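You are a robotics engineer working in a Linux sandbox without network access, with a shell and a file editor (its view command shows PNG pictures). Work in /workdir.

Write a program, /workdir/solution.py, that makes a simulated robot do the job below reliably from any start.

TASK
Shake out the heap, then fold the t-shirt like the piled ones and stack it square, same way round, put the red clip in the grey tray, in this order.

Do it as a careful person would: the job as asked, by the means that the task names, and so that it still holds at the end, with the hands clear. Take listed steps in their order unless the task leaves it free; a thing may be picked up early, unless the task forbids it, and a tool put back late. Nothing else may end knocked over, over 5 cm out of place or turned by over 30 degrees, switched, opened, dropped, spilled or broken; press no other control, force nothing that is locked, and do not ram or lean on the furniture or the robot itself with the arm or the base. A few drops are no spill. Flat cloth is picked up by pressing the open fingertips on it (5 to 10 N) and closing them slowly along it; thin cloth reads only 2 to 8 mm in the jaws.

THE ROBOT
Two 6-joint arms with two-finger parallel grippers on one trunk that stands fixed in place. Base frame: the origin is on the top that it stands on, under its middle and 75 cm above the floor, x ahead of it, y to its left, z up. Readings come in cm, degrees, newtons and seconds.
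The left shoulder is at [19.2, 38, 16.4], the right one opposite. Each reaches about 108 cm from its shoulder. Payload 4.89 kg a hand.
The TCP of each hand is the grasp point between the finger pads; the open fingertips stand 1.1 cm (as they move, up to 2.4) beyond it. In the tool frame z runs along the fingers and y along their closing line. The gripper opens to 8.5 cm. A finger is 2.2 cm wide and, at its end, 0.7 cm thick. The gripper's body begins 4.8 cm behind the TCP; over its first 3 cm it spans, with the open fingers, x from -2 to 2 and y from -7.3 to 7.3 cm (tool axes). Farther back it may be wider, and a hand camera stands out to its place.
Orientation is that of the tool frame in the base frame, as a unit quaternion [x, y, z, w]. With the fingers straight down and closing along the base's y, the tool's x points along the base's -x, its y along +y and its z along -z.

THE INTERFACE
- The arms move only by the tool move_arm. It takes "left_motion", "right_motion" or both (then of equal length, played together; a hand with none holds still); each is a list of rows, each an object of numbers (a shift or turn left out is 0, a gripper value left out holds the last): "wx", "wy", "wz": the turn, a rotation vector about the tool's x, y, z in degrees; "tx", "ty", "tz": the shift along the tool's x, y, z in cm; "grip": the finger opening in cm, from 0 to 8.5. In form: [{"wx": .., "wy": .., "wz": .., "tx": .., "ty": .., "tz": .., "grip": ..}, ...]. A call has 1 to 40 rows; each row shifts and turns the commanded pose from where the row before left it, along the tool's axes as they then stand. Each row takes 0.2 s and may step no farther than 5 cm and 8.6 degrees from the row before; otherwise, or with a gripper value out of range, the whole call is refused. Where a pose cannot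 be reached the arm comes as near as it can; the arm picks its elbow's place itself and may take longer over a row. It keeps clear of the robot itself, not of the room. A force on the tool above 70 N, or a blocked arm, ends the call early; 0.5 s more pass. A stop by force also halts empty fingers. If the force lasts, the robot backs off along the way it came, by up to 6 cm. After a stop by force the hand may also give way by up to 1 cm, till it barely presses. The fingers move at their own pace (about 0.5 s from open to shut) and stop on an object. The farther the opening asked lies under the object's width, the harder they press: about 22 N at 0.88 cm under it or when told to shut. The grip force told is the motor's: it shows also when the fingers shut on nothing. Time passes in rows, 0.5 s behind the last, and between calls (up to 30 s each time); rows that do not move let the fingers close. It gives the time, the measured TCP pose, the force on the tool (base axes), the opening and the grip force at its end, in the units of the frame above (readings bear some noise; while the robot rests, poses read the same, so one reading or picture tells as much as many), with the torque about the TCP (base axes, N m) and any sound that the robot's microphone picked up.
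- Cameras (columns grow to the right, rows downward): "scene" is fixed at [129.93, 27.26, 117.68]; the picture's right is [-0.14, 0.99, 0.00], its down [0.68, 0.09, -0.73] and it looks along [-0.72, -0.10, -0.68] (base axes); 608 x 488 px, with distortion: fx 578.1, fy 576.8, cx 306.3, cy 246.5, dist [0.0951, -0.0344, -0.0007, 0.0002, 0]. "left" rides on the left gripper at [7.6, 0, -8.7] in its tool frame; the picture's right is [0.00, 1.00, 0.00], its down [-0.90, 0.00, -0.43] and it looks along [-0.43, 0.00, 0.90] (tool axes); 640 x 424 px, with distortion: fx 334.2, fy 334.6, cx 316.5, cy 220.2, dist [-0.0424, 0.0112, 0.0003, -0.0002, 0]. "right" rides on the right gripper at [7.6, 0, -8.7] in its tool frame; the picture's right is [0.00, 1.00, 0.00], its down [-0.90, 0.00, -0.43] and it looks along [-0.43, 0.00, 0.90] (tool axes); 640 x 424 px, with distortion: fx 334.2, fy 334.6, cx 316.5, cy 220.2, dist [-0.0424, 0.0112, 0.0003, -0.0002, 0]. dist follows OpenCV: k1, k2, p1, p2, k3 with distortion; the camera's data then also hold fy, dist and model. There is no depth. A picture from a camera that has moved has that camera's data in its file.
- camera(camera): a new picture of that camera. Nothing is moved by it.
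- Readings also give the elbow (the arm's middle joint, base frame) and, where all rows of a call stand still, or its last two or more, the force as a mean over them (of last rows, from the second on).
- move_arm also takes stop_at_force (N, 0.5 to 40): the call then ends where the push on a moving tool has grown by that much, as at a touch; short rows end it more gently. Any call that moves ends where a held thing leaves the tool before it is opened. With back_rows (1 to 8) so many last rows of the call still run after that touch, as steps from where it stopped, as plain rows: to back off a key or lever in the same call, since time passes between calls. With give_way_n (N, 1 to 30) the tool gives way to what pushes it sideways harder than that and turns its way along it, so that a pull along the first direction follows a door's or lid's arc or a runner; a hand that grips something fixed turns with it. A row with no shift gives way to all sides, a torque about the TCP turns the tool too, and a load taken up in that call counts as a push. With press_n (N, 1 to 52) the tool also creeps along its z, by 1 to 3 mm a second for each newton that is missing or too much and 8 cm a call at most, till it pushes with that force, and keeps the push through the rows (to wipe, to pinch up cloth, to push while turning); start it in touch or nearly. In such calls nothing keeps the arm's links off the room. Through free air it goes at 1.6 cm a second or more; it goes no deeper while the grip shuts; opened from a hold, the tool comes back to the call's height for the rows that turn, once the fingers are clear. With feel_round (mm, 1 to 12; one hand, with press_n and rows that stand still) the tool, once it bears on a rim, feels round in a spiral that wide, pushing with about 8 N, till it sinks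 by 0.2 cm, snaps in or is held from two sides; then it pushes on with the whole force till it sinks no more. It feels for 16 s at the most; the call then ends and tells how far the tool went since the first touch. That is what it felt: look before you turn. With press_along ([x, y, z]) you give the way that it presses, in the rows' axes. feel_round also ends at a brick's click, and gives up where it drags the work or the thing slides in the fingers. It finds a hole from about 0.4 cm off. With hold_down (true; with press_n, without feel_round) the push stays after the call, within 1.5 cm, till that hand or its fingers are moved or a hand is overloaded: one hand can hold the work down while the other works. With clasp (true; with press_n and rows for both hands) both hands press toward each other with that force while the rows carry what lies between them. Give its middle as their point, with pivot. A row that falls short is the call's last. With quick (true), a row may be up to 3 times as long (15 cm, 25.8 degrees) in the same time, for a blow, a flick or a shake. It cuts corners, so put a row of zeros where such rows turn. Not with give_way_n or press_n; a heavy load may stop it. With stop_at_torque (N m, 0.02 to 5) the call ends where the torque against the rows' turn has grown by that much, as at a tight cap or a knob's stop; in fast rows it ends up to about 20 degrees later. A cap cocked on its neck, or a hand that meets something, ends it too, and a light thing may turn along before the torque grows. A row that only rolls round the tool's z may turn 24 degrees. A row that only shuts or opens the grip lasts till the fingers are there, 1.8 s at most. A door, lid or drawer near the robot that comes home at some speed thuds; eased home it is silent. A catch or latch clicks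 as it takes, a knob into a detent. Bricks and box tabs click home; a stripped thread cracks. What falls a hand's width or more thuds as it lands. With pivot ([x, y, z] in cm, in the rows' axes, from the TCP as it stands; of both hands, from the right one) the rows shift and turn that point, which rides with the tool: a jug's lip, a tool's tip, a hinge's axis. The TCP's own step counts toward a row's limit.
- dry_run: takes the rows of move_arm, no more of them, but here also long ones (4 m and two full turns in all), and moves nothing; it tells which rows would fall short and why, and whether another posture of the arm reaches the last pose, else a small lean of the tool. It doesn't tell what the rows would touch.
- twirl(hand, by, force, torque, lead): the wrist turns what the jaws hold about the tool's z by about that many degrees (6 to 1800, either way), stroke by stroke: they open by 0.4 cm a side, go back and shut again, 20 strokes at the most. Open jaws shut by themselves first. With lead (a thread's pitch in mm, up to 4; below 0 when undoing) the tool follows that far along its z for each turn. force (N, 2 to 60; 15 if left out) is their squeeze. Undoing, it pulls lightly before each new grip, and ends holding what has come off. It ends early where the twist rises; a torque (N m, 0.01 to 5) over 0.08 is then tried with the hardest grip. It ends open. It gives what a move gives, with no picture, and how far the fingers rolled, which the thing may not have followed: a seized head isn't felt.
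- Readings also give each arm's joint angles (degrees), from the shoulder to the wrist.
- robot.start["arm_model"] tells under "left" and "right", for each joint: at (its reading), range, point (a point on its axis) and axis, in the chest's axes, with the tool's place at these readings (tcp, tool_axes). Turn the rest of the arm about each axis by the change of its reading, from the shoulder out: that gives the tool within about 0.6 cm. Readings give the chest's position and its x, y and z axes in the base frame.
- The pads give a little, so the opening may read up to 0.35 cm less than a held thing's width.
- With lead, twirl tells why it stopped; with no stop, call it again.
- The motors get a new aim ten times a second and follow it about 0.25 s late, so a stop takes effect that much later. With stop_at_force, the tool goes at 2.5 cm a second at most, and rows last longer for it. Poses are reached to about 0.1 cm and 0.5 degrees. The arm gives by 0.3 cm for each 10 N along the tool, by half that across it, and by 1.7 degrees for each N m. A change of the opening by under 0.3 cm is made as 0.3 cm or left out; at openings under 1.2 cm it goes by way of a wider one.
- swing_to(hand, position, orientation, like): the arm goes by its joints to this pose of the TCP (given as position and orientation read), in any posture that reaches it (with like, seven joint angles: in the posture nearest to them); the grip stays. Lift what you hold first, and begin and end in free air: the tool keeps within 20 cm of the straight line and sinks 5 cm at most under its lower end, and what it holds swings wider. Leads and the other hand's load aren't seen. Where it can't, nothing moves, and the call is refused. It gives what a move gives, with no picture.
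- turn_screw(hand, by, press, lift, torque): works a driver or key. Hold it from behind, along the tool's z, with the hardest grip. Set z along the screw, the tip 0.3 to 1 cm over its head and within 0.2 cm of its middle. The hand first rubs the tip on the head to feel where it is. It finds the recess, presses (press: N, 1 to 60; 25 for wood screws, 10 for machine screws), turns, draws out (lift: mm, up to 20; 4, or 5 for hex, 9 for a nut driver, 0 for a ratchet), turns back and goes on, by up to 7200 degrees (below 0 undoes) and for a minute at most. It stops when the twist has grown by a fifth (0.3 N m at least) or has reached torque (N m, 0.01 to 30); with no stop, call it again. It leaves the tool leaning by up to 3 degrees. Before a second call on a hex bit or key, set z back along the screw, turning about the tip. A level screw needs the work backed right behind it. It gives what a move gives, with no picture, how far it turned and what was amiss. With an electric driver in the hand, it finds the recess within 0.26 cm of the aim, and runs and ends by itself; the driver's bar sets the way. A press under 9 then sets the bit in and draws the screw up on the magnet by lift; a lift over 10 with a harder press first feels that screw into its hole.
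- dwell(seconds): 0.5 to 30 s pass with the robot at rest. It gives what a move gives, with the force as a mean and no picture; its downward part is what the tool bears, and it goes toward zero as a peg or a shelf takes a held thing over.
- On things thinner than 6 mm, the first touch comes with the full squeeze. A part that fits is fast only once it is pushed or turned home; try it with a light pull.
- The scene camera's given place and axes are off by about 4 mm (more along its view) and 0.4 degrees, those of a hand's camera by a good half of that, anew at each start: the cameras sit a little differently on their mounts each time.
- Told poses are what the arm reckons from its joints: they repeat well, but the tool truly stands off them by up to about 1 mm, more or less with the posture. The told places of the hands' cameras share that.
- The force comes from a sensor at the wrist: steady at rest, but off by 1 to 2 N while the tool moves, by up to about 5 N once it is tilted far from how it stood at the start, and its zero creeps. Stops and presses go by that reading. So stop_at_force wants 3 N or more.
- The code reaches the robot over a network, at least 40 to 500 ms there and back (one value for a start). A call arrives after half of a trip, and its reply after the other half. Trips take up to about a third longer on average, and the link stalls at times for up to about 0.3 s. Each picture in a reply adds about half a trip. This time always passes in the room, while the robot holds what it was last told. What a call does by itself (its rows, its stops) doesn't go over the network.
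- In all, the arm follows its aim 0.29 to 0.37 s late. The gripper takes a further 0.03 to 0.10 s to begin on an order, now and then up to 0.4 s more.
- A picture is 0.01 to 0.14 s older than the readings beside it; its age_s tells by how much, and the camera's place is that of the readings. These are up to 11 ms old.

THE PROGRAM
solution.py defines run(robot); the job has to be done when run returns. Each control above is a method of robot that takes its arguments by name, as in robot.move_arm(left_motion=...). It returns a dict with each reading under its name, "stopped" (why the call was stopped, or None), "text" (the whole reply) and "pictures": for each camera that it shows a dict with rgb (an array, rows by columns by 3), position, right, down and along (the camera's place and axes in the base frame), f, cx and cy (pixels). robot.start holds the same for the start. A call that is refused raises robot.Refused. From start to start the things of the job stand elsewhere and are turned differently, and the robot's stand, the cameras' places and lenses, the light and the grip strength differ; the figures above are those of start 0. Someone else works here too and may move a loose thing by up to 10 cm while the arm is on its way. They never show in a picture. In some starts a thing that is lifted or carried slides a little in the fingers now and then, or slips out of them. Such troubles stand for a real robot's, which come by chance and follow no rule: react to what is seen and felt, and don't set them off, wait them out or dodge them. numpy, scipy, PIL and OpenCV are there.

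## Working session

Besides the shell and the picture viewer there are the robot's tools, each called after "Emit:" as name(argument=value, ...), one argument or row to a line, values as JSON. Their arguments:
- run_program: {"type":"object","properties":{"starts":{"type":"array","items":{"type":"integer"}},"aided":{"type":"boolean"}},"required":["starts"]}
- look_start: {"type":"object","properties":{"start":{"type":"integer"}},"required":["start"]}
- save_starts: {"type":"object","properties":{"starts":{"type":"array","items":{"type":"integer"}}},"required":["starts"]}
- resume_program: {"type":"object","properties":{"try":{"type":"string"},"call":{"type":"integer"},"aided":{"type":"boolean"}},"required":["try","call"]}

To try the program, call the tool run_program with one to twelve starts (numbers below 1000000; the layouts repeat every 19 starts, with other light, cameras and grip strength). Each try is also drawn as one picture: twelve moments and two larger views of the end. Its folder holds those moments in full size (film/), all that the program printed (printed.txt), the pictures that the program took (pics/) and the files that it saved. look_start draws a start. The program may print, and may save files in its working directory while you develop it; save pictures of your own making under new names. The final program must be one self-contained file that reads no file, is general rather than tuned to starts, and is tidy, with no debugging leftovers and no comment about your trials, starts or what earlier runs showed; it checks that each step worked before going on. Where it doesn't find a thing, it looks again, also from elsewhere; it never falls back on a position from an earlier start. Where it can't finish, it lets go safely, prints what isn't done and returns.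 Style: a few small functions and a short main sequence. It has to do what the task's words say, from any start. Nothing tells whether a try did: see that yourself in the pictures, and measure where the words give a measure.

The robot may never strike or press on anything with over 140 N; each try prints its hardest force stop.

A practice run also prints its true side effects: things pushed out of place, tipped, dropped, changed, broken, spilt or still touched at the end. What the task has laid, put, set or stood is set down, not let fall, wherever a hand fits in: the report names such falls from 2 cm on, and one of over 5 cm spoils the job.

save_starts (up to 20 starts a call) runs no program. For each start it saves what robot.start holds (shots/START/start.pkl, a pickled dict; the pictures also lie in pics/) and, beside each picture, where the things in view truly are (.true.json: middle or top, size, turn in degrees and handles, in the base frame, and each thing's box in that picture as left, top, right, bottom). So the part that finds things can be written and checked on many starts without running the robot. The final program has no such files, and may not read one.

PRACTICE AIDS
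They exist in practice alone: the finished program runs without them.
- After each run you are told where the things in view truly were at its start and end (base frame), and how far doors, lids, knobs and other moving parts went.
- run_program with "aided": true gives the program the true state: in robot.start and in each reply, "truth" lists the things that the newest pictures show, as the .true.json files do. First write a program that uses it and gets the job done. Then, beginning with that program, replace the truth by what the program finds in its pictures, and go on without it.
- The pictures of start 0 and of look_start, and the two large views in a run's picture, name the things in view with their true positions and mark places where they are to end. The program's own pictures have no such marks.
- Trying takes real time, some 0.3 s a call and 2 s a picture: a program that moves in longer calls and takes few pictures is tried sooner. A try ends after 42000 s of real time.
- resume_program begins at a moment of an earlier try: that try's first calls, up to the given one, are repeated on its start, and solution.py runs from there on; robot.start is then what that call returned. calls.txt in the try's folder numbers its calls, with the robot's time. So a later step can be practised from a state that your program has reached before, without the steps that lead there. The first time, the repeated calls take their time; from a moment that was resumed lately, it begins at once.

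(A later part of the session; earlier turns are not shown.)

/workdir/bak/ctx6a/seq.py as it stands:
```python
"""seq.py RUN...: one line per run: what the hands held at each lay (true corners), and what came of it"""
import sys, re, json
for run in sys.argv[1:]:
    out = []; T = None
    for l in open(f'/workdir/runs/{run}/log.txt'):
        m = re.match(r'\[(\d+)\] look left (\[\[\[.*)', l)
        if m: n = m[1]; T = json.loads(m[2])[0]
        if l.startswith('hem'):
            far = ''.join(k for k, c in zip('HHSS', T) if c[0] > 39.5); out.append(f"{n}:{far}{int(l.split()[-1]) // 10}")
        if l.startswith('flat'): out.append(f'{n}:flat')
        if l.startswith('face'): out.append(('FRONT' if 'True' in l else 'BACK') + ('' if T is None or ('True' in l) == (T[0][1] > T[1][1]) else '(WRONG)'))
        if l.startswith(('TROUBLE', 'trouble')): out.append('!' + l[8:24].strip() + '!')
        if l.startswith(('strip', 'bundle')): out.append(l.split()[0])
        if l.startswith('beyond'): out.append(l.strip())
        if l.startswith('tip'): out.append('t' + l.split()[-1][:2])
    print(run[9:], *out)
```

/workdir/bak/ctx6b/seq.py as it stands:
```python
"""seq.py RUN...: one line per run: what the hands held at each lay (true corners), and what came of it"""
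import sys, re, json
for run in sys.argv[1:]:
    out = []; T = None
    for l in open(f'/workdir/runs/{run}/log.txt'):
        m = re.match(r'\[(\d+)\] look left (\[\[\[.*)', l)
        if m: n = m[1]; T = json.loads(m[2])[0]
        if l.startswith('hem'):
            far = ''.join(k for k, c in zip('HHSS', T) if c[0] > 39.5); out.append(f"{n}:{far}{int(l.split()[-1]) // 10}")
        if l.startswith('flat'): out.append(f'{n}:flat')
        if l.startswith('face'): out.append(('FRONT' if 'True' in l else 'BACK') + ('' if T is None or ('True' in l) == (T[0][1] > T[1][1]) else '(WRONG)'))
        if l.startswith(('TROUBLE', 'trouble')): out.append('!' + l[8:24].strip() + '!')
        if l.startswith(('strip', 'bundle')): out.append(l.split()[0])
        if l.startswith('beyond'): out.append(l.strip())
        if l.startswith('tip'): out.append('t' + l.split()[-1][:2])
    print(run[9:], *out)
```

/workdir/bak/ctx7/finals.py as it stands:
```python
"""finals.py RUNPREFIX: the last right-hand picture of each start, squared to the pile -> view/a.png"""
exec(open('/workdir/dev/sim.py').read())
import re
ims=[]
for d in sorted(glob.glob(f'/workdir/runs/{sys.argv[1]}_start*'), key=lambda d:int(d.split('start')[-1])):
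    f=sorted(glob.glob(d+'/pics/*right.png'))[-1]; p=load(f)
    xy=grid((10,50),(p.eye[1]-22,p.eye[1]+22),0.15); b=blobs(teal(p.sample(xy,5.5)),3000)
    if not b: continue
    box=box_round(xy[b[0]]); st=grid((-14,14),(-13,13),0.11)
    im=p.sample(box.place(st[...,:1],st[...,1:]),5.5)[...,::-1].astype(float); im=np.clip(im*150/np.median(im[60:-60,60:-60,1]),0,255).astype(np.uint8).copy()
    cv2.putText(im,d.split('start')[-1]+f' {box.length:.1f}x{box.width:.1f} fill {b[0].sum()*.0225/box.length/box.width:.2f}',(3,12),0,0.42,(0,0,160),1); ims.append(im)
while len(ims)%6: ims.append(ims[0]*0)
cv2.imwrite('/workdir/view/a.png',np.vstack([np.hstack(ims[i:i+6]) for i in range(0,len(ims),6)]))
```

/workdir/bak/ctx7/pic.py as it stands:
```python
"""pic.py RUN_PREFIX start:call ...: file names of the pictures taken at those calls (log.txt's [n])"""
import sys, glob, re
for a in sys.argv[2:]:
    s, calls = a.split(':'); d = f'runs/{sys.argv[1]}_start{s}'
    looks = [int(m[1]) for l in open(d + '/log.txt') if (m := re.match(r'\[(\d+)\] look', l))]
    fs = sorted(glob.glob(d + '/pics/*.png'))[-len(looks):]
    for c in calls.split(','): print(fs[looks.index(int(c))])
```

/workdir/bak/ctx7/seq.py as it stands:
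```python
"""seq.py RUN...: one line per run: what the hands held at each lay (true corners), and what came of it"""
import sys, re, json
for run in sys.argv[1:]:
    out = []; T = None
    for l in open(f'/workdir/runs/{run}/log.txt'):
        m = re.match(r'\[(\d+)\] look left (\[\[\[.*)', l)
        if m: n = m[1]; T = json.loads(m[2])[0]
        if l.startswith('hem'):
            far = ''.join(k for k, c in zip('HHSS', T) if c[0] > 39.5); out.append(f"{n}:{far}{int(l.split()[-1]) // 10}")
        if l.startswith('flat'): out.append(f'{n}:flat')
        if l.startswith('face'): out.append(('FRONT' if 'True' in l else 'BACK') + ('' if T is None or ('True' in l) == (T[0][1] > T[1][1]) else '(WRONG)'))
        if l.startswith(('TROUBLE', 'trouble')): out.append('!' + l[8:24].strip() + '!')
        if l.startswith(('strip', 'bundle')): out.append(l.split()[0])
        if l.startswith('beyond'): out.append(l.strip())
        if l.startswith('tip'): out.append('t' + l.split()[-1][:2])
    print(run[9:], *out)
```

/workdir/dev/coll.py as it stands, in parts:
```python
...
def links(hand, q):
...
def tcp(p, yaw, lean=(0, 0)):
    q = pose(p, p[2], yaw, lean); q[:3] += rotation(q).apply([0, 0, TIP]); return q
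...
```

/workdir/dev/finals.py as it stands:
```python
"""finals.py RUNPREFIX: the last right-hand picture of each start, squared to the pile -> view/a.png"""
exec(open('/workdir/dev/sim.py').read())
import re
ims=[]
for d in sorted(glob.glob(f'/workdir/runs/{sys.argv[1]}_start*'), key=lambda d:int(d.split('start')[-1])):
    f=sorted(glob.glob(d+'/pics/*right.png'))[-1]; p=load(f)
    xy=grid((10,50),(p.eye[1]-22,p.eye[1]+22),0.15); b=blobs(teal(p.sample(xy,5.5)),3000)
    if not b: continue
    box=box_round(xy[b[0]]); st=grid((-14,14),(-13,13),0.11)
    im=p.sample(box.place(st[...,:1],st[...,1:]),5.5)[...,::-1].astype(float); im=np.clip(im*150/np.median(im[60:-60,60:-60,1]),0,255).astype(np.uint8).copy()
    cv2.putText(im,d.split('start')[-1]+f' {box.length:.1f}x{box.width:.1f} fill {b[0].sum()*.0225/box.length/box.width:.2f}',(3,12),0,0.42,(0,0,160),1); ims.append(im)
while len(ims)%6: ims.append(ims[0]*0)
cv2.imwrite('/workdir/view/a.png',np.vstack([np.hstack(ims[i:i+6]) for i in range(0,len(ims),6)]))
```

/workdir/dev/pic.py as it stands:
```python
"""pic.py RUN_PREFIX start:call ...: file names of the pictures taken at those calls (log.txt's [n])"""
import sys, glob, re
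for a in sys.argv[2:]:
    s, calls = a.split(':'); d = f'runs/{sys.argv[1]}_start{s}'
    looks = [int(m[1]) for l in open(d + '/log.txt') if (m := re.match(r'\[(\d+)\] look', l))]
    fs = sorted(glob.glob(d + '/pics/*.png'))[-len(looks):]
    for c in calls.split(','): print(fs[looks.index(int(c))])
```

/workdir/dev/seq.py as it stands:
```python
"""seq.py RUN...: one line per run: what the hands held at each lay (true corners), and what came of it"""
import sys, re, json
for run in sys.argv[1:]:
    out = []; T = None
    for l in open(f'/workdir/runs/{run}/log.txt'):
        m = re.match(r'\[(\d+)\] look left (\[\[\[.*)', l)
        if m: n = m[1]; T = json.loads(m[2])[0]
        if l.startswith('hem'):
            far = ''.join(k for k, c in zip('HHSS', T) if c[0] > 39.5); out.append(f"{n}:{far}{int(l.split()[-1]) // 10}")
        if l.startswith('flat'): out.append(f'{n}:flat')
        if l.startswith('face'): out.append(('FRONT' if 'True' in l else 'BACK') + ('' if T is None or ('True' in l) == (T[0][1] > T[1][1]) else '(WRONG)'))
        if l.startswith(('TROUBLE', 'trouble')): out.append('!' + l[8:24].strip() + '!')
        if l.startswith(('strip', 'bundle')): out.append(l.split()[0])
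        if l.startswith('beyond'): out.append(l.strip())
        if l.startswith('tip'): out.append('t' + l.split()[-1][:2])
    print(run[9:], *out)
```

Emit:
run_program(
  starts=[95,96,97,98,99,100,101,102,103,104,105,106],
)

```text
start 95: the program ran to its end; ended at 294 s after 131 calls; force stops 0; side effects: none; picture: runs/047_start95/film.png
truly, at the start (base frame, cm): teal t-shirt middle [26.9, 10.1, 3.7], its own corners (two of the hem, then the upper outer ends) [[18.9, 10.1, 0.2], [26.3, 11.3, 0.1], [31.8, 0.7, 0.1], [21.5, 18.3, 0.1]], the middle of its top edge [35.2, 8.8, 0.5], 19% lying open; red clip middle [30.9, 50.8, 1.6], turned 156.0 degrees; grey tray top [21.2, 44.1, 1.0], turned 95.0 degrees; washcloth middle [17.0, 59.8, 2.2], its own corners [[18.1, 64.6, 0.3], [10.9, 55.8, 0.3], [20.4, 57.7, 3.9], [26.3, 66.8, 0.3]], 28% lying open; clip tray middle [21.2, 44.1, 2.0], turned 95.0 degrees; returns board middle [26.4, 44.5, 0.3], turned 95.0 degrees; folded teal t-shirt middle [31.0, -25.0, 3.7], turned 88.0 degrees; folded teal t-shirt middle [31.2, -24.0, 1.6], turned 86.0 degrees; stock board middle [31.8, -24.6, 0.3], turned 87.0 degrees
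truly, at the end (base frame, cm): teal t-shirt middle [32.0, -25.9, 6.1], its own corners (two of the hem, then the upper outer ends) [[22.9, -30.3, 5.7], [22.1, -22.5, 6.0], [30.3, -30.7, 5.7], [28.5, -27.5, 5.8]], the middle of its top edge [21.5, -25.2, 5.1], 26% lying open; red clip middle [20.4, 44.2, 2.0], turned -172.0 degrees; grey tray top [21.2, 44.1, 1.0], turned 95.0 degrees; folded teal t-shirt middle [31.0, -25.0, 3.7], turned 88.0 degrees; folded teal t-shirt middle [31.2, -24.0, 1.6], turned 86.0 degrees; stock board middle [31.8, -24.6, 0.3], turned 87.0 degrees; returns board middle [26.4, 44.5, 0.3], turned 95.0 degrees; clip tray middle [21.2, 44.1, 2.0], turned 95.0 degrees; left drawer of the table middle [30.2, -26.0, -9.5], slid to 0.0 (shut 0.0, open 31.0); right drawer of the table middle [30.2, 34.0, -9.5], slid to 0.0 (shut 0.0, open 31.0)
truly, parts that move: left drawer of the table slides from 0 (shut) to 310 (open) mm: 0 at the start, 0 to 0 on the way, 0 at the end; right drawer of the table slides from 0 (shut) to 310 (open) mm: 0 at the start, 0 to 0 on the way, 0 at the end; brown mailer left front ear turns from 90 (shut) to 0 (open) degrees: -0 at the start, -0 to -0 on the way, -0 at the end; brown mailer front wall turns from 90 (shut) to 0 (open) degrees: 0 at the start, 0 to 0 on the way, 0 at the end; brown mailer right front ear turns from 90 (shut) to 0 (open) degrees: -0 at the start, -0 to -0 on the way, -0 at the end; brown mailer right outer wall turns from 90 (shut) to 0 (open) degrees: -0 at the start, -0 to -0 on the way, -0 at the end

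start 96: the program ran to its end; ended at 322 s after 129 calls; force stops 0; side effects: none; picture: runs/047_start96/film.png
truly, at the start (base frame, cm): teal t-shirt middle [26.1, 9.9, 3.7], its own corners (two of the hem, then the upper outer ends) [[34.1, 9.9, 0.2], [26.7, 8.7, 0.1], [21.2, 19.3, 0.1], [31.5, 1.7, 0.1]], the middle of its top edge [17.8, 11.2, 0.5], 19% lying open; red clip middle [35.5, 38.1, 1.6], turned -30.0 degrees; grey tray top [25.9, 42.6, 1.0], turned 89.0 degrees; washcloth middle [17.0, 59.8, 2.2], its own corners [[18.1, 64.6, 0.3], [10.9, 55.8, 0.3], [20.4, 57.7, 3.9], [26.3, 66.8, 0.3]], 28% lying open; clip tray middle [25.9, 42.6, 2.0], turned 89.0 degrees; returns board middle [31.1, 42.5, 0.3], turned 89.0 degrees
truly, at the end (base frame, cm): teal t-shirt middle [33.6, -27.1, 6.2], its own corners (two of the hem, then the upper outer ends) [[23.8, -30.6, 5.8], [24.4, -23.0, 6.3], [29.5, -26.1, 5.3], [29.0, -31.5, 6.1]], the middle of its top edge [23.5, -25.6, 5.4], 25% lying open; red clip middle [25.0, 43.0, 2.0], turned 3.0 degrees; grey tray top [25.9, 42.6, 1.0], turned 89.0 degrees; folded teal t-shirt middle [32.1, -26.7, 3.7], turned 84.0 degrees; folded teal t-shirt middle [32.3, -25.3, 1.6], turned 82.0 degrees; stock board middle [32.8, -26.3, 0.3], turned 83.0 degrees; returns board middle [31.1, 42.5, 0.3], turned 89.0 degrees; clip tray middle [25.9, 42.6, 2.0], turned 89.0 degrees; left drawer of the table middle [30.2, -26.0, -9.5], slid to 0.0 (shut 0.0, open 31.0); right drawer of the table middle [30.2, 34.0, -9.5], slid to 0.0 (shut 0.0, open 31.0)
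truly, parts that move: left drawer of the table slides from 0 (shut) to 310 (open) mm: 0 at the start, 0 to 0 on the way, 0 at the end; right drawer of the table slides from 0 (shut) to 310 (open) mm: 0 at the start, 0 to 0 on the way, 0 at the end; brown mailer front wall turns from 90 (shut) to 0 (open) degrees: 0 at the start, 0 to 0 on the way, 0 at the end; brown mailer right front ear turns from 90 (shut) to 0 (open) degrees: -0 at the start, -0 to -0 on the way, -0 at the end; brown mailer left front ear turns from 90 (shut) to 0 (open) degrees: -0 at the start, -0 to -0 on the way, -0 at the end

start 97: the program ran to its end; ended at 309 s after 145 calls; force stops 0; side effects: none; picture: runs/047_start97/film.png
truly, at the start (base frame, cm): teal t-shirt middle [26.1, 14.9, 3.7], its own corners (two of the hem, then the upper outer ends) [[34.1, 14.9, 0.2], [26.7, 13.7, 0.1], [21.2, 24.3, 0.1], [31.5, 6.7, 0.1]], the middle of its top edge [17.8, 16.2, 0.5], 19% lying open; red clip middle [38.9, 54.7, 1.6], turned 143.0 degrees; grey tray top [25.0, 45.5, 1.0], turned 104.0 degrees; returns board middle [30.1, 46.8, 0.3], turned 104.0 degrees; clip tray middle [25.0, 45.5, 2.0], turned 104.0 degrees; folded teal t-shirt middle [28.3, -23.0, 3.7], turned 79.0 degrees; washcloth middle [17.0, 64.8, 2.2], its own corners [[18.1, 69.6, 0.3], [10.9, 60.8, 0.3], [20.4, 62.7, 3.9], [26.3, 71.8, 0.3]], 28% lying open; right drawer of the table middle [30.2, 39.0, -9.5], slid to 0.0 (shut 0.0, open 31.0); folded teal t-shirt middle [28.7, -21.9, 1.6], turned 76.0 degrees; stock board middle [29.2, -22.7, 0.3], turned 77.0 degrees
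truly, at the end (base frame, cm): teal t-shirt middle [30.0, -23.9, 6.2], its own corners (two of the hem, then the upper outer ends) [[19.5, -27.6, 6.6], [20.2, -18.1, 5.9], [25.6, -22.4, 5.3], [25.4, -30.6, 5.7]], the middle of its top edge [20.1, -21.2, 5.5], 25% lying open; red clip middle [25.6, 46.1, 2.0], turned -168.0 degrees; grey tray top [25.0, 45.5, 1.0], turned 104.0 degrees; folded teal t-shirt middle [28.6, -23.0, 3.7], turned 78.0 degrees; folded teal t-shirt middle [28.9, -21.9, 1.6], turned 76.0 degrees; stock board middle [29.2, -22.7, 0.3], turned 77.0 degrees; clip tray middle [25.0, 45.5, 2.0], turned 104.0 degrees; returns board middle [30.1, 46.8, 0.3], turned 104.0 degrees; left drawer of the table middle [30.2, -21.0, -9.5], slid to 0.0 (shut 0.0, open 31.0); right drawer of the table middle [30.2, 39.0, -9.5], slid to 0.0 (shut 0.0, open 31.0)
truly, parts that move: right drawer of the table slides from 0 (shut) to 310 (open) mm: 0 at the start, 0 to 0 on the way, 0 at the end; left drawer of the table slides from 0 (shut) to 310 (open) mm: 0 at the start, 0 to 0 on the way, 0 at the end; brown mailer front wall turns from 90 (shut) to 0 (open) degrees: 0 at the start, 0 to 0 on the way, 0 at the end; brown mailer left front ear turns from 90 (shut) to 0 (open) degrees: -0 at the start, -0 to -0 on the way, -0 at the end; brown mailer right front ear turns from 90 (shut) to 0 (open) degrees: -0 at the start, -0 to -0 on the way, -0 at the end
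This attempt at the clip failed: stopped in row 6 (left hand): the held thing left the tool; the commanded pose is now the measured one

start 98: the program ran to its end; ended at 307 s after 135 calls; force stops 0; side effects: none; picture: runs/047_start98/film.png
truly, at the start (base frame, cm): teal t-shirt middle [26.1, 19.9, 3.7], its own corners (two of the hem, then the upper outer ends) [[34.1, 19.9, 0.2], [26.7, 18.7, 0.1], [21.2, 29.3, 0.1], [31.5, 11.7, 0.1]], the middle of its top edge [17.8, 21.2, 0.5], 19% lying open; red clip middle [42.4, 58.2, 1.5], turned -142.0 degrees; grey tray top [27.0, 52.1, 1.0], turned 29.0 degrees; washcloth middle [17.0, 69.8, 2.2], its own corners [[18.1, 74.6, 0.3], [10.9, 65.8, 0.3], [20.4, 67.7, 3.9], [26.3, 76.8, 0.3]], 28% lying open; clip tray middle [27.0, 52.1, 2.0], turned 29.0 degrees; returns board middle [30.5, 55.0, 0.3], turned 90.0 degrees; folded teal t-shirt middle [26.1, -19.7, 3.7], turned 97.0 degrees; folded teal t-shirt middle [25.9, -19.3, 1.6], turned 95.0 degrees; stock board middle [26.8, -19.1, 0.3], turned 96.0 degrees
truly, at the end (base frame, cm): teal t-shirt middle [27.0, -19.0, 6.2], its own corners (two of the hem, then the upper outer ends) [[18.9, -26.0, 5.6], [16.5, -15.5, 5.8], [25.2, -23.3, 5.6], [21.2, -20.0, 5.9]], the middle of its top edge [16.8, -20.0, 5.4], 26% lying open; red clip middle [26.9, 51.7, 2.0], turned -156.0 degrees; grey tray top [27.1, 52.1, 1.0], turned 29.0 degrees; folded teal t-shirt middle [26.1, -19.7, 3.7], turned 97.0 degrees; folded teal t-shirt middle [25.9, -19.3, 1.6], turned 95.0 degrees; stock board middle [26.8, -19.1, 0.3], turned 96.0 degrees; left drawer of the table middle [30.2, -16.0, -9.5], slid to 0.0 (shut 0.0, open 31.0);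 clip tray middle [27.1, 52.1, 2.0], turned 29.0 degrees; returns board middle [30.5, 55.0, 0.3], turned 90.0 degrees; right drawer of the table middle [30.2, 44.0, -9.5], slid to 0.0 (shut 0.0, open 31.0)
truly, parts that move: left drawer of the table slides from 0 (shut) to 310 (open) mm: 0 at the start, 0 to 0 on the way, 0 at the end; right drawer of the table slides from 0 (shut) to 310 (open) mm: 0 at the start, 0 to 0 on the way, 0 at the end; brown mailer left front ear turns from 90 (shut) to 0 (open) degrees: -0 at the start, -0 to -0 on the way, -0 at the end; brown mailer front wall turns from 90 (shut) to 0 (open) degrees: 0 at the start, 0 to 0 on the way, 0 at the end; brown mailer right front ear turns from 90 (shut) to 0 (open) degrees: -0 at the start, -0 to -0 on the way, -0 at the end

start 99: the program ran to its end; ended at 1002 s after 493 calls; force stops 0; side effects: none; picture: runs/047_start99/film.png
truly, at the start (base frame, cm): teal t-shirt middle [37.8, 67.1, 3.7], its own corners (two of the hem, then the upper outer ends) [[37.3, 75.0, 0.2], [38.9, 67.8, 0.1], [28.8, 61.6, 0.1], [45.7, 73.1, 0.2]], the middle of its top edge [37.1, 58.7, 0.5], 19% lying open; red clip middle [36.5, 50.5, 1.6], turned 0.0 degrees; grey tray top [24.8, 44.6, 1.0], turned -17.0 degrees; washcloth middle [12.0, 64.8, 2.2], its own corners [[13.1, 69.6, 0.3], [5.9, 60.8, 0.3], [15.4, 62.7, 3.9], [21.3, 71.8, 0.3]], 28% lying open; folded teal t-shirt middle [26.3, -20.9, 3.7], turned 103.0 degrees; clip tray middle [24.8, 44.6, 2.0], turned -17.0 degrees; returns board middle [27.0, 47.2, 0.3], turned 101.0 degrees; folded teal t-shirt middle [26.1, -20.7, 1.6], turned 101.0 degrees; stock board middle [26.9, -20.3, 0.3], turned 102.0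 degrees
truly, at the end (base frame, cm): teal t-shirt middle [27.8, -21.1, 6.2], its own corners (two of the hem, then the upper outer ends) [[19.0, -28.8, 5.4], [18.2, -19.9, 6.2], [22.1, -22.1, 5.3], [24.3, -20.4, 6.3]], the middle of its top edge [17.7, -24.1, 5.1], 25% lying open; red clip middle [25.3, 45.2, 2.0], turned 9.0 degrees; grey tray top [24.8, 44.6, 1.0], turned -17.0 degrees; folded teal t-shirt middle [26.4, -20.8, 3.7], turned 103.0 degrees; folded teal t-shirt middle [26.2, -20.6, 1.6], turned 100.0 degrees; stock board middle [26.9, -20.3, 0.3], turned 102.0 degrees; clip tray middle [24.8, 44.6, 2.0], turned -17.0 degrees; returns board middle [27.0, 47.2, 0.3], turned 101.0 degrees; left drawer of the table middle [25.2, -21.0, -9.5], slid to 0.0 (shut 0.0, open 31.0); right drawer of the table middle [25.2, 39.0, -9.5], slid to 0.0 (shut 0.0, open 31.0)
truly, parts that move: left drawer of the table slides from 0 (shut) to 310 (open) mm: 0 at the start, 0 to 0 on the way, 0 at the end; right drawer of the table slides from 0 (shut) to 310 (open) mm: 0 at the start, 0 to 0 on the way, 0 at the end; brown mailer left outer wall turns from 90 (shut) to 0 (open) degrees: -0 at the start, -0 to -0 on the way, -0 at the end; brown mailer left inner wall turns from 90 (shut) to 0 (open) degrees: 0 at the start, 0 to 0 on the way, 0 at the end; brown mailer left front ear turns from 90 (shut) to 0 (open) degrees: -0 at the start, -0 to -0 on the way, -0 at the end; brown mailer front wall turns from 90 (shut) to 0 (open) degrees: 0 at the start, 0 to 0 on the way, 0 at the end; brown mailer right front ear turns from 90 (shut) to 0 (open) degrees: -0 at the start, -0 to -0 on the way, -0 at the end; brown mailer right inner wall turns from 90 (shut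) to 0 (open) degrees: 0 at the start, 0 to 0 on the way, 0 at the end
This attempt at the shirt failed: the hem did not come to lie open
This attempt at the shirt failed: the hem did not come to lie open
This attempt at the shirt failed: the hem did not come to lie open
This attempt at the shirt failed: the hem did not come to lie open
This attempt at the shirt failed: the hem did not come to lie open
This attempt at the shirt failed: the hem did not come to lie open

start 100: the program ran to its end; ended at 296 s after 131 calls; force stops 0; side effects: none; picture: runs/047_start100/film.png
truly, at the start (base frame, cm): teal t-shirt middle [26.9, 10.1, 3.7], its own corners (two of the hem, then the upper outer ends) [[18.9, 10.1, 0.2], [26.3, 11.3, 0.1], [31.8, 0.7, 0.1], [21.5, 18.3, 0.1]], the middle of its top edge [35.2, 8.8, 0.5], 19% lying open; red clip middle [34.6, 49.0, 1.6], turned 120.0 degrees; grey tray top [34.0, 38.6, 1.0], turned 4.0 degrees; washcloth middle [17.0, 59.8, 2.2], its own corners [[18.1, 64.6, 0.3], [10.9, 55.8, 0.3], [20.4, 57.7, 3.9], [26.3, 66.8, 0.3]], 28% lying open; returns board middle [29.6, 43.5, 0.3], turned 97.0 degrees; clip tray middle [34.0, 38.6, 2.0], turned 4.0 degrees
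truly, at the end (base frame, cm): teal t-shirt middle [29.5, -29.7, 6.2], its own corners (two of the hem, then the upper outer ends) [[19.9, -32.9, 5.9], [19.8, -25.9, 5.3], [26.1, -32.2, 5.7], [22.7, -33.3, 6.7]], the middle of its top edge [19.3, -27.9, 4.9], 26% lying open; red clip middle [34.6, 38.6, 2.0], turned 173.0 degrees; grey tray top [34.0, 38.6, 1.0], turned 4.0 degrees; folded teal t-shirt middle [28.8, -29.5, 3.7], turned 86.0 degrees; folded teal t-shirt middle [28.9, -28.3, 1.6], turned 84.0 degrees; stock board middle [29.5, -29.1, 0.3], turned 85.0 degrees; clip tray middle [34.0, 38.6, 2.0], turned 4.0 degrees; returns board middle [29.6, 43.5, 0.3], turned 97.0 degrees; left drawer of the table middle [30.2, -26.0, -9.5], slid to 0.0 (shut 0.0, open 31.0); right drawer of the table middle [30.2, 34.0, -9.5], slid to 0.0 (shut 0.0, open 31.0)
truly, parts that move: left drawer of the table slides from 0 (shut) to 310 (open) mm: 0 at the start, 0 to 0 on the way, 0 at the end; right drawer of the table slides from 0 (shut) to 310 (open) mm: 0 at the start, 0 to 0 on the way, 0 at the end; brown mailer front wall turns from 90 (shut) to 0 (open) degrees: 0 at the start, 0 to 0 on the way, 0 at the end; brown mailer right front ear turns from 90 (shut) to 0 (open) degrees: -0 at the start, -0 to -0 on the way, -0 at the end; brown mailer left front ear turns from 90 (shut) to 0 (open) degrees: -0 at the start, -0 to -0 on the way, -0 at the end

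start 101: the program ran to its end; ended at 755 s after 361 calls; force stops 0; side effects: none; picture: runs/047_start101/film.png
truly, at the start (base frame, cm): teal t-shirt middle [26.1, 9.9, 3.7], its own corners (two of the hem, then the upper outer ends) [[34.1, 9.9, 0.2], [26.7, 8.7, 0.1], [21.2, 19.3, 0.1], [31.5, 1.7, 0.1]], the middle of its top edge [17.8, 11.2, 0.5], 19% lying open; red clip middle [33.3, 49.0, 1.6], turned -85.0 degrees; grey tray top [25.3, 45.0, 1.0], turned 90.0 degrees; washcloth middle [17.0, 59.8, 2.2], its own corners [[18.1, 64.6, 0.3], [10.9, 55.8, 0.3], [20.4, 57.7, 3.9], [26.3, 66.8, 0.3]], 28% lying open; clip tray middle [25.3, 45.0, 2.0], turned 90.0 degrees; returns board middle [30.5, 45.0, 0.3], turned 90.0 degrees
truly, at the end (base frame, cm): teal t-shirt middle [31.6, -30.3, 6.2], its own corners (two of the hem, then the upper outer ends) [[21.0, -35.7, 5.7], [21.8, -26.2, 5.7], [27.4, -30.2, 5.4], [28.3, -27.0, 7.1]], the middle of its top edge [21.7, -28.6, 5.7], 25% lying open; red clip middle [33.3, 49.0, 1.6], turned -85.0 degrees; grey tray top [25.3, 45.0, 1.0], turned 90.0 degrees; folded teal t-shirt middle [30.6, -30.2, 3.7], turned 85.0 degrees; folded teal t-shirt middle [30.8, -28.8, 1.6], turned 82.0 degrees; stock board middle [31.3, -29.7, 0.3], turned 83.0 degrees; returns board middle [30.5, 45.0, 0.3], turned 90.0 degrees; clip tray middle [25.3, 45.0, 2.0], turned 90.0 degrees; right drawer of the table middle [30.2, 34.0, -9.5], slid to 0.0 (shut 0.0, open 31.0)
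truly, parts that move: right drawer of the table slides from 0 (shut) to 310 (open) mm: 0 at the start, 0 to 0 on the way, 0 at the end; left drawer of the table slides from 0 (shut) to 310 (open) mm: 0 at the start, 0 to 0 on the way, 0 at the end; brown mailer front wall turns from 90 (shut) to 0 (open) degrees: 0 at the start, 0 to 0 on the way, 0 at the end; brown mailer right front ear turns from 90 (shut) to 0 (open) degrees: -0 at the start, -0 to -0 on the way, -0 at the end; brown mailer left front ear turns from 90 (shut) to 0 (open) degrees: -0 at the start, -0 to -0 on the way, -0 at the end
This attempt at the shirt failed: the cloth slipped out
This attempt at the shirt failed: the hem did not come to lie open
This attempt at the shirt failed: stopped in row 8 (left hand): the arm was blocked; the commanded pose is now the measured one
This attempt at the clip failed: the clip was not gripped
This attempt at the clip failed: the clip was not gripped
This attempt at the clip failed: the clip was not gripped
This attempt at the clip failed: the clip was not gripped
Not done: the clip did not stay in the tray

start 102: the program ran to its end; ended at 280 s after 135 calls; force stops 0; side effects: none; picture: runs/047_start102/film.png
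truly, at the start (base frame, cm): teal t-shirt middle [26.1, 19.9, 3.7], its own corners (two of the hem, then the upper outer ends) [[34.1, 19.9, 0.2], [26.7, 18.7, 0.1], [21.2, 29.3, 0.1], [31.5, 11.7, 0.1]], the middle of its top edge [17.8, 21.2, 0.5], 19% lying open; red clip middle [34.0, 61.5, 1.4], turned 0.0 degrees; grey tray top [28.7, 50.3, 1.0], turned 93.0 degrees; clip tray middle [28.7, 50.3, 2.0], turned 93.0 degrees; returns board middle [32.0, 54.5, 0.3], turned 91.0 degrees; folded teal t-shirt middle [30.1, -18.5, 3.7], turned 80.0 degrees; right drawer of the table middle [30.2, 44.0, -9.5], slid to 0.0 (shut 0.0, open 31.0); folded teal t-shirt middle [30.4, -17.2, 1.6], turned 78.0 degrees
truly, at the end (base frame, cm): teal t-shirt middle [31.0, -18.8, 6.2], its own corners (two of the hem, then the upper outer ends) [[20.7, -21.4, 5.5], [22.1, -13.7, 5.6], [25.7, -16.6, 5.3], [26.4, -17.9, 6.4]], the middle of its top edge [20.8, -18.6, 5.3], 25% lying open; red clip middle [28.4, 50.9, 2.0], turned 24.0 degrees; grey tray top [28.7, 50.3, 1.0], turned 93.0 degrees; folded teal t-shirt middle [30.1, -18.5, 3.7], turned 80.0 degrees; folded teal t-shirt middle [30.5, -17.2, 1.6], turned 78.0 degrees; stock board middle [30.9, -18.1, 0.3], turned 79.0 degrees; left drawer of the table middle [30.2, -16.0, -9.5], slid to 0.0 (shut 0.0, open 31.0); clip tray middle [28.7, 50.3, 2.0], turned 93.0 degrees; returns board middle [32.0, 54.5, 0.3], turned 91.0 degrees; right drawer of the table middle [30.2, 44.0, -9.5], slid to 0.0 (shut 0.0, open 31.0)
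truly, parts that move: right drawer of the table slides from 0 (shut) to 310 (open) mm: 0 at the start, 0 to 0 on the way, 0 at the end; left drawer of the table slides from 0 (shut) to 310 (open) mm: 0 at the start, 0 to 0 on the way, 0 at the end; brown mailer left front ear turns from 90 (shut) to 0 (open) degrees: -0 at the start, -0 to -0 on the way, -0 at the end; brown mailer front wall turns from 90 (shut) to 0 (open) degrees: 0 at the start, 0 to 0 on the way, 0 at the end; brown mailer right front ear turns from 90 (shut) to 0 (open) degrees: -0 at the start, -0 to -0 on the way, -0 at the end

start 103: the program ran to its end; ended at 282 s after 129 calls; force stops 0; side effects: none; picture: runs/047_start103/film.png
truly, at the start (base frame, cm): teal t-shirt middle [26.9, 20.1, 3.7], its own corners (two of the hem, then the upper outer ends) [[18.9, 20.1, 0.2], [26.3, 21.3, 0.1], [31.8, 10.7, 0.1], [21.5, 28.3, 0.1]], the middle of its top edge [35.2, 18.8, 0.5], 19% lying open; red clip middle [40.3, 61.9, 1.4], turned -10.0 degrees; grey tray top [30.1, 49.2, 1.0], turned 164.0 degrees; clip tray middle [30.1, 49.2, 2.0], turned 164.0 degrees; returns board middle [30.5, 55.0, 0.3], turned 90.0 degrees; right drawer of the table middle [30.2, 44.0, -9.5], slid to 0.0 (shut 0.0, open 31.0); folded teal t-shirt middle [28.5, -18.5, 3.7], turned 72.0 degrees; folded teal t-shirt middle [29.0, -17.9, 1.6], turned 70.0 degrees; washcloth middle [17.0, 69.8, 2.2], its own corners [[18.1, 74.6, 0.3], [10.9, 65.8, 0.3], [20.4, 67.7, 3.9], [26.3, 76.8, 0.3]], 28% lying open; stock board middle [29.3, -18.3, 0.3], turned 71.0 degrees
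truly, at the end (base frame, cm): teal t-shirt middle [29.6, -19.2, 6.2], its own corners (two of the hem, then the upper outer ends) [[20.1, -19.6, 5.6], [21.2, -12.3, 5.4], [25.9, -23.2, 5.6], [24.8, -17.3, 6.2]], the middle of its top edge [19.4, -15.6, 4.9], 25% lying open; red clip middle [29.9, 49.4, 2.0], turned 18.0 degrees; grey tray top [30.1, 49.3, 1.0], turned 164.0 degrees; folded teal t-shirt middle [28.5, -18.5, 3.7], turned 72.0 degrees; folded teal t-shirt middle [29.0, -17.9, 1.6], turned 70.0 degrees; stock board middle [29.4, -18.3, 0.3], turned 71.0 degrees; clip tray middle [30.1, 49.3, 2.0], turned 164.0 degrees; left drawer of the table middle [30.2, -16.0, -9.5], slid to 0.0 (shut 0.0, open 31.0); returns board middle [30.5, 55.0, 0.3], turned 90.0 degrees; right drawer of the table middle [30.2, 44.0, -9.5], slid to 0.0 (shut 0.0, open 31.0)
truly, parts that move: right drawer of the table slides from 0 (shut) to 310 (open) mm: 0 at the start, 0 to 0 on the way, 0 at the end; left drawer of the table slides from 0 (shut) to 310 (open) mm: 0 at the start, 0 to 0 on the way, 0 at the end; brown mailer left front ear turns from 90 (shut) to 0 (open) degrees: -0 at the start, -0 to -0 on the way, -0 at the end; brown mailer front wall turns from 90 (shut) to 0 (open) degrees: 0 at the start, 0 to 0 on the way, 0 at the end; brown mailer right front ear turns from 90 (shut) to 0 (open) degrees: -0 at the start, -0 to -0 on the way, -0 at the end

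start 104: the program ran to its end; ended at 265 s after 122 calls; force stops 0; side effects: none; picture: runs/047_start104/film.png
truly, at the start (base frame, cm): teal t-shirt middle [26.9, 10.1, 3.7], its own corners (two of the hem, then the upper outer ends) [[18.9, 10.1, 0.2], [26.3, 11.3, 0.1], [31.8, 0.7, 0.1], [21.5, 18.3, 0.1]], the middle of its top edge [35.2, 8.8, 0.5], 19% lying open; red clip middle [31.2, 51.6, 1.5], turned -27.0 degrees; grey tray top [26.9, 41.9, 1.0], turned -1.0 degrees; washcloth middle [17.0, 59.8, 2.2], its own corners [[18.1, 64.6, 0.3], [10.9, 55.8, 0.3], [20.4, 57.7, 3.9], [26.3, 66.8, 0.3]], 28% lying open; returns board middle [30.5, 45.0, 0.3], turned 90.0 degrees; clip tray middle [26.9, 41.9, 2.0], turned -1.0 degrees; folded teal t-shirt middle [29.6, -27.1, 3.7], turned 104.0 degrees; folded teal t-shirt middle [29.4, -26.9, 1.6], turned 101.0 degrees
truly, at the end (base frame, cm): teal t-shirt middle [30.5, -27.0, 6.1], its own corners (two of the hem, then the upper outer ends) [[21.8, -35.1, 6.0], [20.5, -26.8, 5.7], [24.0, -25.2, 5.9], [24.3, -29.4, 6.3]], the middle of its top edge [20.9, -29.2, 5.5], 24% lying open; red clip middle [27.0, 42.6, 2.0], turned 1.0 degrees; grey tray top [26.9, 41.9, 1.0], turned -1.0 degrees; folded teal t-shirt middle [29.8, -27.1, 3.7], turned 104.0 degrees; stock board middle [30.2, -26.5, 0.3], turned 103.0 degrees; clip tray middle [26.9, 41.9, 2.0], turned -1.0 degrees; returns board middle [30.5, 45.0, 0.3], turned 90.0 degrees; right drawer of the table middle [30.2, 34.0, -9.5], slid to 0.0 (shut 0.0, open 31.0)
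truly, parts that move: right drawer of the table slides from 0 (shut) to 310 (open) mm: 0 at the start, 0 to 0 on the way, 0 at the end; left drawer of the table slides from 0 (shut) to 310 (open) mm: 0 at the start, 0 to 0 on the way, 0 at the end; brown mailer right front ear turns from 90 (shut) to 0 (open) degrees: -0 at the start, -0 to -0 on the way, -0 at the end; brown mailer front wall turns from 90 (shut) to 0 (open) degrees: 0 at the start, 0 to 0 on the way, 0 at the end; brown mailer left front ear turns from 90 (shut) to 0 (open) degrees: -0 at the start, -0 to -0 on the way, -0 at the end

start 105: the program ran to its end; ended at 296 s after 129 calls; force stops 0; side effects: none; picture: runs/047_start105/film.png
truly, at the start (base frame, cm): teal t-shirt middle [26.9, 10.1, 3.7], its own corners (two of the hem, then the upper outer ends) [[18.9, 10.1, 0.2], [26.3, 11.3, 0.1], [31.8, 0.7, 0.1], [21.5, 18.3, 0.1]], the middle of its top edge [35.2, 8.8, 0.5], 19% lying open; red clip middle [33.1, 50.9, 1.6], turned 79.0 degrees; grey tray top [32.9, 39.8, 1.0], turned -22.0 degrees; clip tray middle [32.9, 39.8, 2.0], turned -22.0 degrees; returns board middle [29.6, 45.3, 0.3], turned 89.0 degrees; washcloth middle [17.0, 59.8, 2.2], its own corners [[18.1, 64.6, 0.3], [10.9, 55.8, 0.3], [20.4, 57.7, 3.9], [26.3, 66.8, 0.3]], 28% lying open; folded teal t-shirt middle [27.6, -30.4, 3.7], turned 95.0 degrees; folded teal t-shirt middle [27.4, -29.9, 1.6], turned 93.0 degrees; stock board middle [28.3, -29.9, 0.3], turned 94.0 degrees
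truly, at the end (base frame, cm): teal t-shirt middle [28.1, -30.2, 6.0], its own corners (two of the hem, then the upper outer ends) [[20.2, -38.7, 5.5], [19.8, -27.5, 5.4], [24.5, -30.1, 5.8], [21.6, -26.4, 6.4]], the middle of its top edge [16.6, -29.4, 4.9], 28% lying open; red clip middle [32.7, 39.9, 2.0], turned -4.0 degrees; grey tray top [32.9, 39.8, 1.0], turned -22.0 degrees; folded teal t-shirt middle [27.7, -30.4, 3.7], turned 95.0 degrees; folded teal t-shirt middle [27.5, -29.8, 1.6], turned 92.0 degrees; stock board middle [28.3, -29.9, 0.3], turned 94.0 degrees; clip tray middle [32.9, 39.8, 2.0], turned -22.0 degrees; returns board middle [29.6, 45.3, 0.3], turned 89.0 degrees; right drawer of the table middle [30.2, 34.0, -9.5], slid to 0.0 (shut 0.0, open 31.0)
truly, parts that move: right drawer of the table slides from 0 (shut) to 310 (open) mm: 0 at the start, 0 to 0 on the way, 0 at the end; left drawer of the table slides from 0 (shut) to 310 (open) mm: 0 at the start, 0 to 0 on the way, 0 at the end; brown mailer front wall turns from 90 (shut) to 0 (open) degrees: 0 at the start, 0 to 0 on the way, 0 at the end; brown mailer left front ear turns from 90 (shut) to 0 (open) degrees: -0 at the start, -0 to -0 on the way, -0 at the end

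start 106: the program ran to its end; ended at 295 s after 133 calls; force stops 0; side effects: none; picture: runs/047_start106/film.png
truly, at the start (base frame, cm): teal t-shirt middle [26.9, 15.1, 3.7], its own corners (two of the hem, then the upper outer ends) [[18.9, 15.1, 0.2], [26.3, 16.3, 0.1], [31.8, 5.7, 0.1], [21.5, 23.3, 0.1]], the middle of its top edge [35.2, 13.8, 0.5], 19% lying open; red clip middle [42.3, 54.4, 1.4], turned -78.0 degrees; grey tray top [26.1, 47.3, 1.0], turned 100.0 degrees; returns board middle [31.3, 48.3, 0.3], turned 100.0 degrees; clip tray middle [26.1, 47.3, 2.0], turned 100.0 degrees; folded teal t-shirt middle [29.8, -20.1, 3.7], turned 92.0 degrees; folded teal t-shirt middle [29.9, -19.4, 1.6], turned 90.0 degrees; washcloth middle [17.0, 64.8, 2.2], its own corners [[18.1, 69.6, 0.3], [10.9, 60.8, 0.3], [20.4, 62.7, 3.9], [26.3, 71.8, 0.3]], 28% lying open; stock board middle [30.5, -19.6, 0.3], turned 91.0 degrees; right drawer of the table middle [30.2, 39.0, -9.5], slid to 0.0 (shut 0.0, open 31.0)
truly, at the end (base frame, cm): teal t-shirt middle [31.2, -19.5, 6.2], its own corners (two of the hem, then the upper outer ends) [[20.5, -24.8, 5.8], [19.8, -17.3, 5.6], [27.4, -21.3, 5.5], [28.8, -15.0, 6.0]], the middle of its top edge [21.1, -20.2, 5.8], 24% lying open; red clip middle [26.5, 47.2, 2.0], turned 14.0 degrees; grey tray top [26.1, 47.3, 1.0], turned 100.0 degrees; folded teal t-shirt middle [29.9, -20.1, 3.7], turned 92.0 degrees; folded teal t-shirt middle [29.9, -19.3, 1.6], turned 89.0 degrees; stock board middle [30.5, -19.6, 0.3], turned 91.0 degrees; clip tray middle [26.1, 47.3, 2.0], turned 100.0 degrees; left drawer of the table middle [30.2, -21.0, -9.5], slid to 0.0 (shut 0.0,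 open 31.0); returns board middle [31.2, 48.2, 0.3], turned 100.0 degrees; right drawer of the table middle [30.2, 39.0, -9.5], slid to 0.0 (shut 0.0, open 31.0)
truly, parts that move: right drawer of the table slides from 0 (shut) to 310 (open) mm: 0 at the start, 0 to 0 on the way, 0 at the end; left drawer of the table slides from 0 (shut) to 310 (open) mm: 0 at the start, 0 to 0 on the way, 0 at the end; brown mailer left front ear turns from 90 (shut) to 0 (open) degrees: -0 at the start, -0 to -0 on the way, -0 at the end; brown mailer front wall turns from 90 (shut) to 0 (open) degrees: 0 at the start, 0 to 0 on the way, 0 at the end; brown mailer right front ear turns from 90 (shut) to 0 (open) degrees: -0 at the start, -0 to -0 on the way, -0 at the end
```

```bash
cd /workdir; python3 dev/seq.py $(cd runs; ls -d 047_* | sort -t t -k3 -n) | sed 's/!the hem did not!/!hem!/g; s/strip bundle //'; cd dev; python3 finals.py 047; cd ..; grep -B6 -A3 "blocked" runs/047_start101/log.txt | cut -c1-170 | head -14; sed -n '/^beyond/,$p' runs/047_start101/log.txt | cut -c1-190 | head -24
```

```text
[176] look right
[177] t=380 R42.3,-11.2,33.1 F-1 w7.04 
[178] look right
tip [37.8 11.  22.8] 45.5
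[179] t=383 R37.7,10.6,23.6 F-1 w0.13 
[180] t=387 L42.4,38.7,50.3 F2 w0.26 R42.1,7.2,69.8 F-1 w0.06 
[181] t=390 L51.6,46.3,50.9 F2 w7.07 stopped in row 8 (left hand): the arm was blocked; the commanded pose is now the measured 
TROUBLE stopped in row 8 (left hand): the arm was blocked; the commanded pose is now the measured one
[182] t=391 L51.5,46.3,50.9 F2 w7.07 R42.1,7.2,69.8 F-1 w0.06 
[183] t=393 L51.5,46.3,51.9 F2 w5.09 R42.1,7.2,70.8 F-1 w4.96 
[184] t=396 L38.0,26.0,27.4 F0 w5.09 
beyond [ 0.3  0.2  1.3 -0. ]
[313] t=670 L43.0,48.1,36.9 F1 w8.51 R37.9,-22.0,24.4 F1 w8.48 
[314] look left
tray score 0.08
clip and tray Box(middle=array([33.18735123, 48.73441696]), angle=-85.60130786895752, length=5.621855735778809, width=2.745734453201294, top=0.0) Box(middle=array([25.  , 45.29]), angle=0, l
[315] t=675 L33.3,47.9,11.7 F-0 w4.19 
[316] look left
[317] t=676 L33.3,48.1,6.9 F-1 w4.19 
[318] t=678 L33.3,48.1,5.1 F2 w4.19 stopped in row 1 (left hand): the force on the tool changed by as much as was asked; the c
[319] t=679 L33.2,48.1,5.2 F0 w4.19 
[320] t=681 L33.1,48.1,14.2 F-2 w4.19 
clip Box(middle=array([33.15959167, 48.94451141]), angle=-84.80564308166504, length=5.893878936767578, width=2.6436455249786377, top=0.0) False 4.19 0.1
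trouble the clip was not gripped
[321] t=682 L33.2,48.1,16.3 F-2 w4.19 R37.9,-22.0,24.5 F1 w8.48 
[322] t=683 L33.3,48.0,18.3 F-1 w4.99 R37.9,-22.0,25.4 F-0 w4.99 
[323] t=686 L37.9,25.9,27.4 F-0 w4.99 
[324] t=688 L43.1,47.9,36.9 F1 w8.48 R37.9,-22.0,24.4 F1 w4.99 
[325] look left
tray score 0.079
clip and tray Box(middle=array([33.16931152, 48.76183319]), angle=-85.36454439163208, length=5.611314296722412, width=2.7423489093780518, top=0.0) Box(middle=array([25.  , 45.32]), angle=0, 
[326] t=693 L33.2,48.0,11.6 F-0 w4.16 
[327] look left
[328] t=695 L33.2,48.1,6.8 F-0 w4.16 
[329] t=696 L33.3,48.1,5.1 F1 w4.19 stopped in row 1 (left hand): the force on the tool changed by as much as was asked; the cTraceback (most recent call last):
  File "/workdir/dev/seq.py", line 9, in <module>
    far = ''.join(k for k, c in zip('HHSS', T) if c[0] > 39.5); out.append(f"{n}:{far}{int(l.split()[-1]) // 10}")
                                ~~~^^^^^^^^^^^
TypeError: 'NoneType' object is not iterable
```

View /workdir/view/a.png

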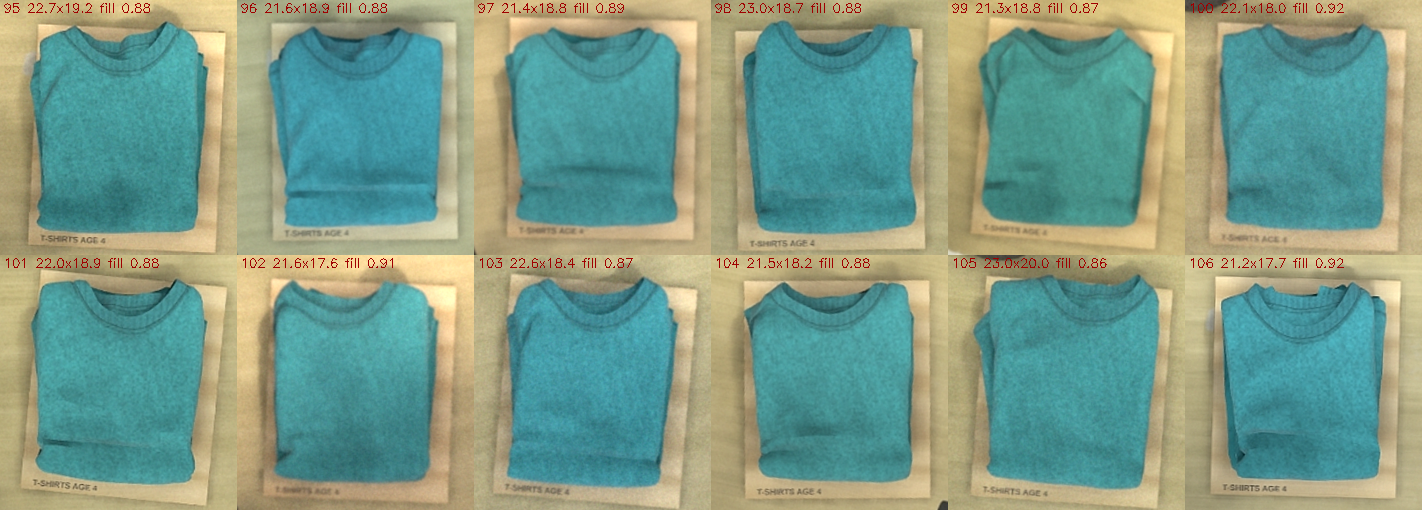

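```bash
cd /workdir; sed -i "s/far = ''.join(k for k, c in zip('HHSS', T) if c\[0\] > 39.5)/far = ''.join(k for k, c in zip('HHSS', T or []) if c[0] > 39.5)/; s/m = re.match(r'\\\\\[(\\\\d+)\\\\\] look left (\\\\\[\\\\\[\\\\\[.\*)', l)/m = re.match(r'\\\\[(\\\\d+)\\\\] look left ?(.*)', l)/; s/T = json.loads(m\[2\])\[0\]/T = json.loads(m[2].split()[0])[0] if m[2] else None/" dev/seq.py; python3 dev/seq.py $(for i in $(seq 95 106); do echo 047_start$i; done) | sed 's/!the hem did not!/!hem!/g; s/strip bundle //'
python3 - <<'E'
import sys; sys.path.insert(0,'dev')
import coll; from core import *
for p in ((42.4,38.7,50.3),(51.6,46.3,50.9)):
    q=coll.tcp(np.array(p),-90,(0,-45)); L=coll.links('left',q)[0]
    print({k:(np.round(max(a,b,key=lambda v:v[1])).tolist(),r) for k,(a,b,r) in L.items() if max(a[1],b[1])>55})
E
python3 - <<'E'
import cv2,numpy as np,subprocess
fs=subprocess.check_output('python3 dev/pic.py 047 101:314,316',shell=True,text=True).split()
ims=[cv2.imread(f) for f in fs]; cv2.imwrite('view/a.png',np.hstack(ims))
E
```

```text
95 t25 t41 43:80 56:95 68:flat BACK beyond [1.  0.1 1.4 0. ]
96 t24 t44 41:89 54:93 66:flat BACK beyond [-0.3  0.3  1.1  0.3]
97 t28 t43 43:87 56:81 70:flat BACK beyond [-0.7  0.5  1.2  0.2] !stopped in row 6!
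98 t25 t44 41:82 54:93 68:flat BACK beyond [ 1.2  0.1 -0.   1.1]
99 t23 t22 t46 49:49 !hem! t44 t43 t43 103:59 116:64 !hem! t41 t40 162:58 175:50 !hem! t31 t40 226:60 239:35 !hem! t26 t39 285:51 !hem! t34 t42 331:58 344:47 !hem! t53 t45 t42 403:69 416:66 430:flat BACK beyond [ 0.1  0.   1.7 -0. ]
100 t24 t42 43:74 56:74 68:flat BACK beyond [ 0.4 -0.2  0.4 -0.1]
101 t24 t43 !the cloth slippe! t44 t41 85:79 98:71 110:flat FRONT 123:77 138:flat 151:63 !hem! t45 !stopped in row 8! t46 t40 t38 t41 242:80 255:90 267:flat BACK beyond [ 0.3  0.2  1.3 -0. ] !the clip was not! !the clip was not! !the clip was not! !the clip was not!
102 t26 t42 43:75 56:89 68:flat BACK beyond [ 0.3 -0.   0.2  0. ]
103 t23 t44 41:65 54:76 66:flat BACK beyond [0.9 0.1 0.6 0.1]
104 t24 t39 43:84 55:flat BACK beyond [0.2 0.1 0.8 0.1]
105 t23 t43 41:73 54:83 66:flat BACK beyond [1.4 0.1 1.7 0.6]
106 t25 t41 43:83 56:96 68:flat BACK beyond [-0.4  0.   0.   0.3]
{'fore': ([28.0, 60.0, 73.0], 4.0), 'w1': ([27.0, 60.0, 73.0], 4.0), 'w2': ([42.0, 56.0, 67.0], 4.0), 'w3': ([42.0, 57.0, 69.0], 4.0)}
{'fore': ([37.0, 68.0, 73.0], 4.0), 'w1': ([37.0, 68.0, 73.0], 4.0), 'w2': ([52.0, 63.0, 68.0], 4.0), 'w3': ([52.0, 65.0, 69.0], 4.0), 'cam': ([52.0, 59.0, 52.0], 2.5)}
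```

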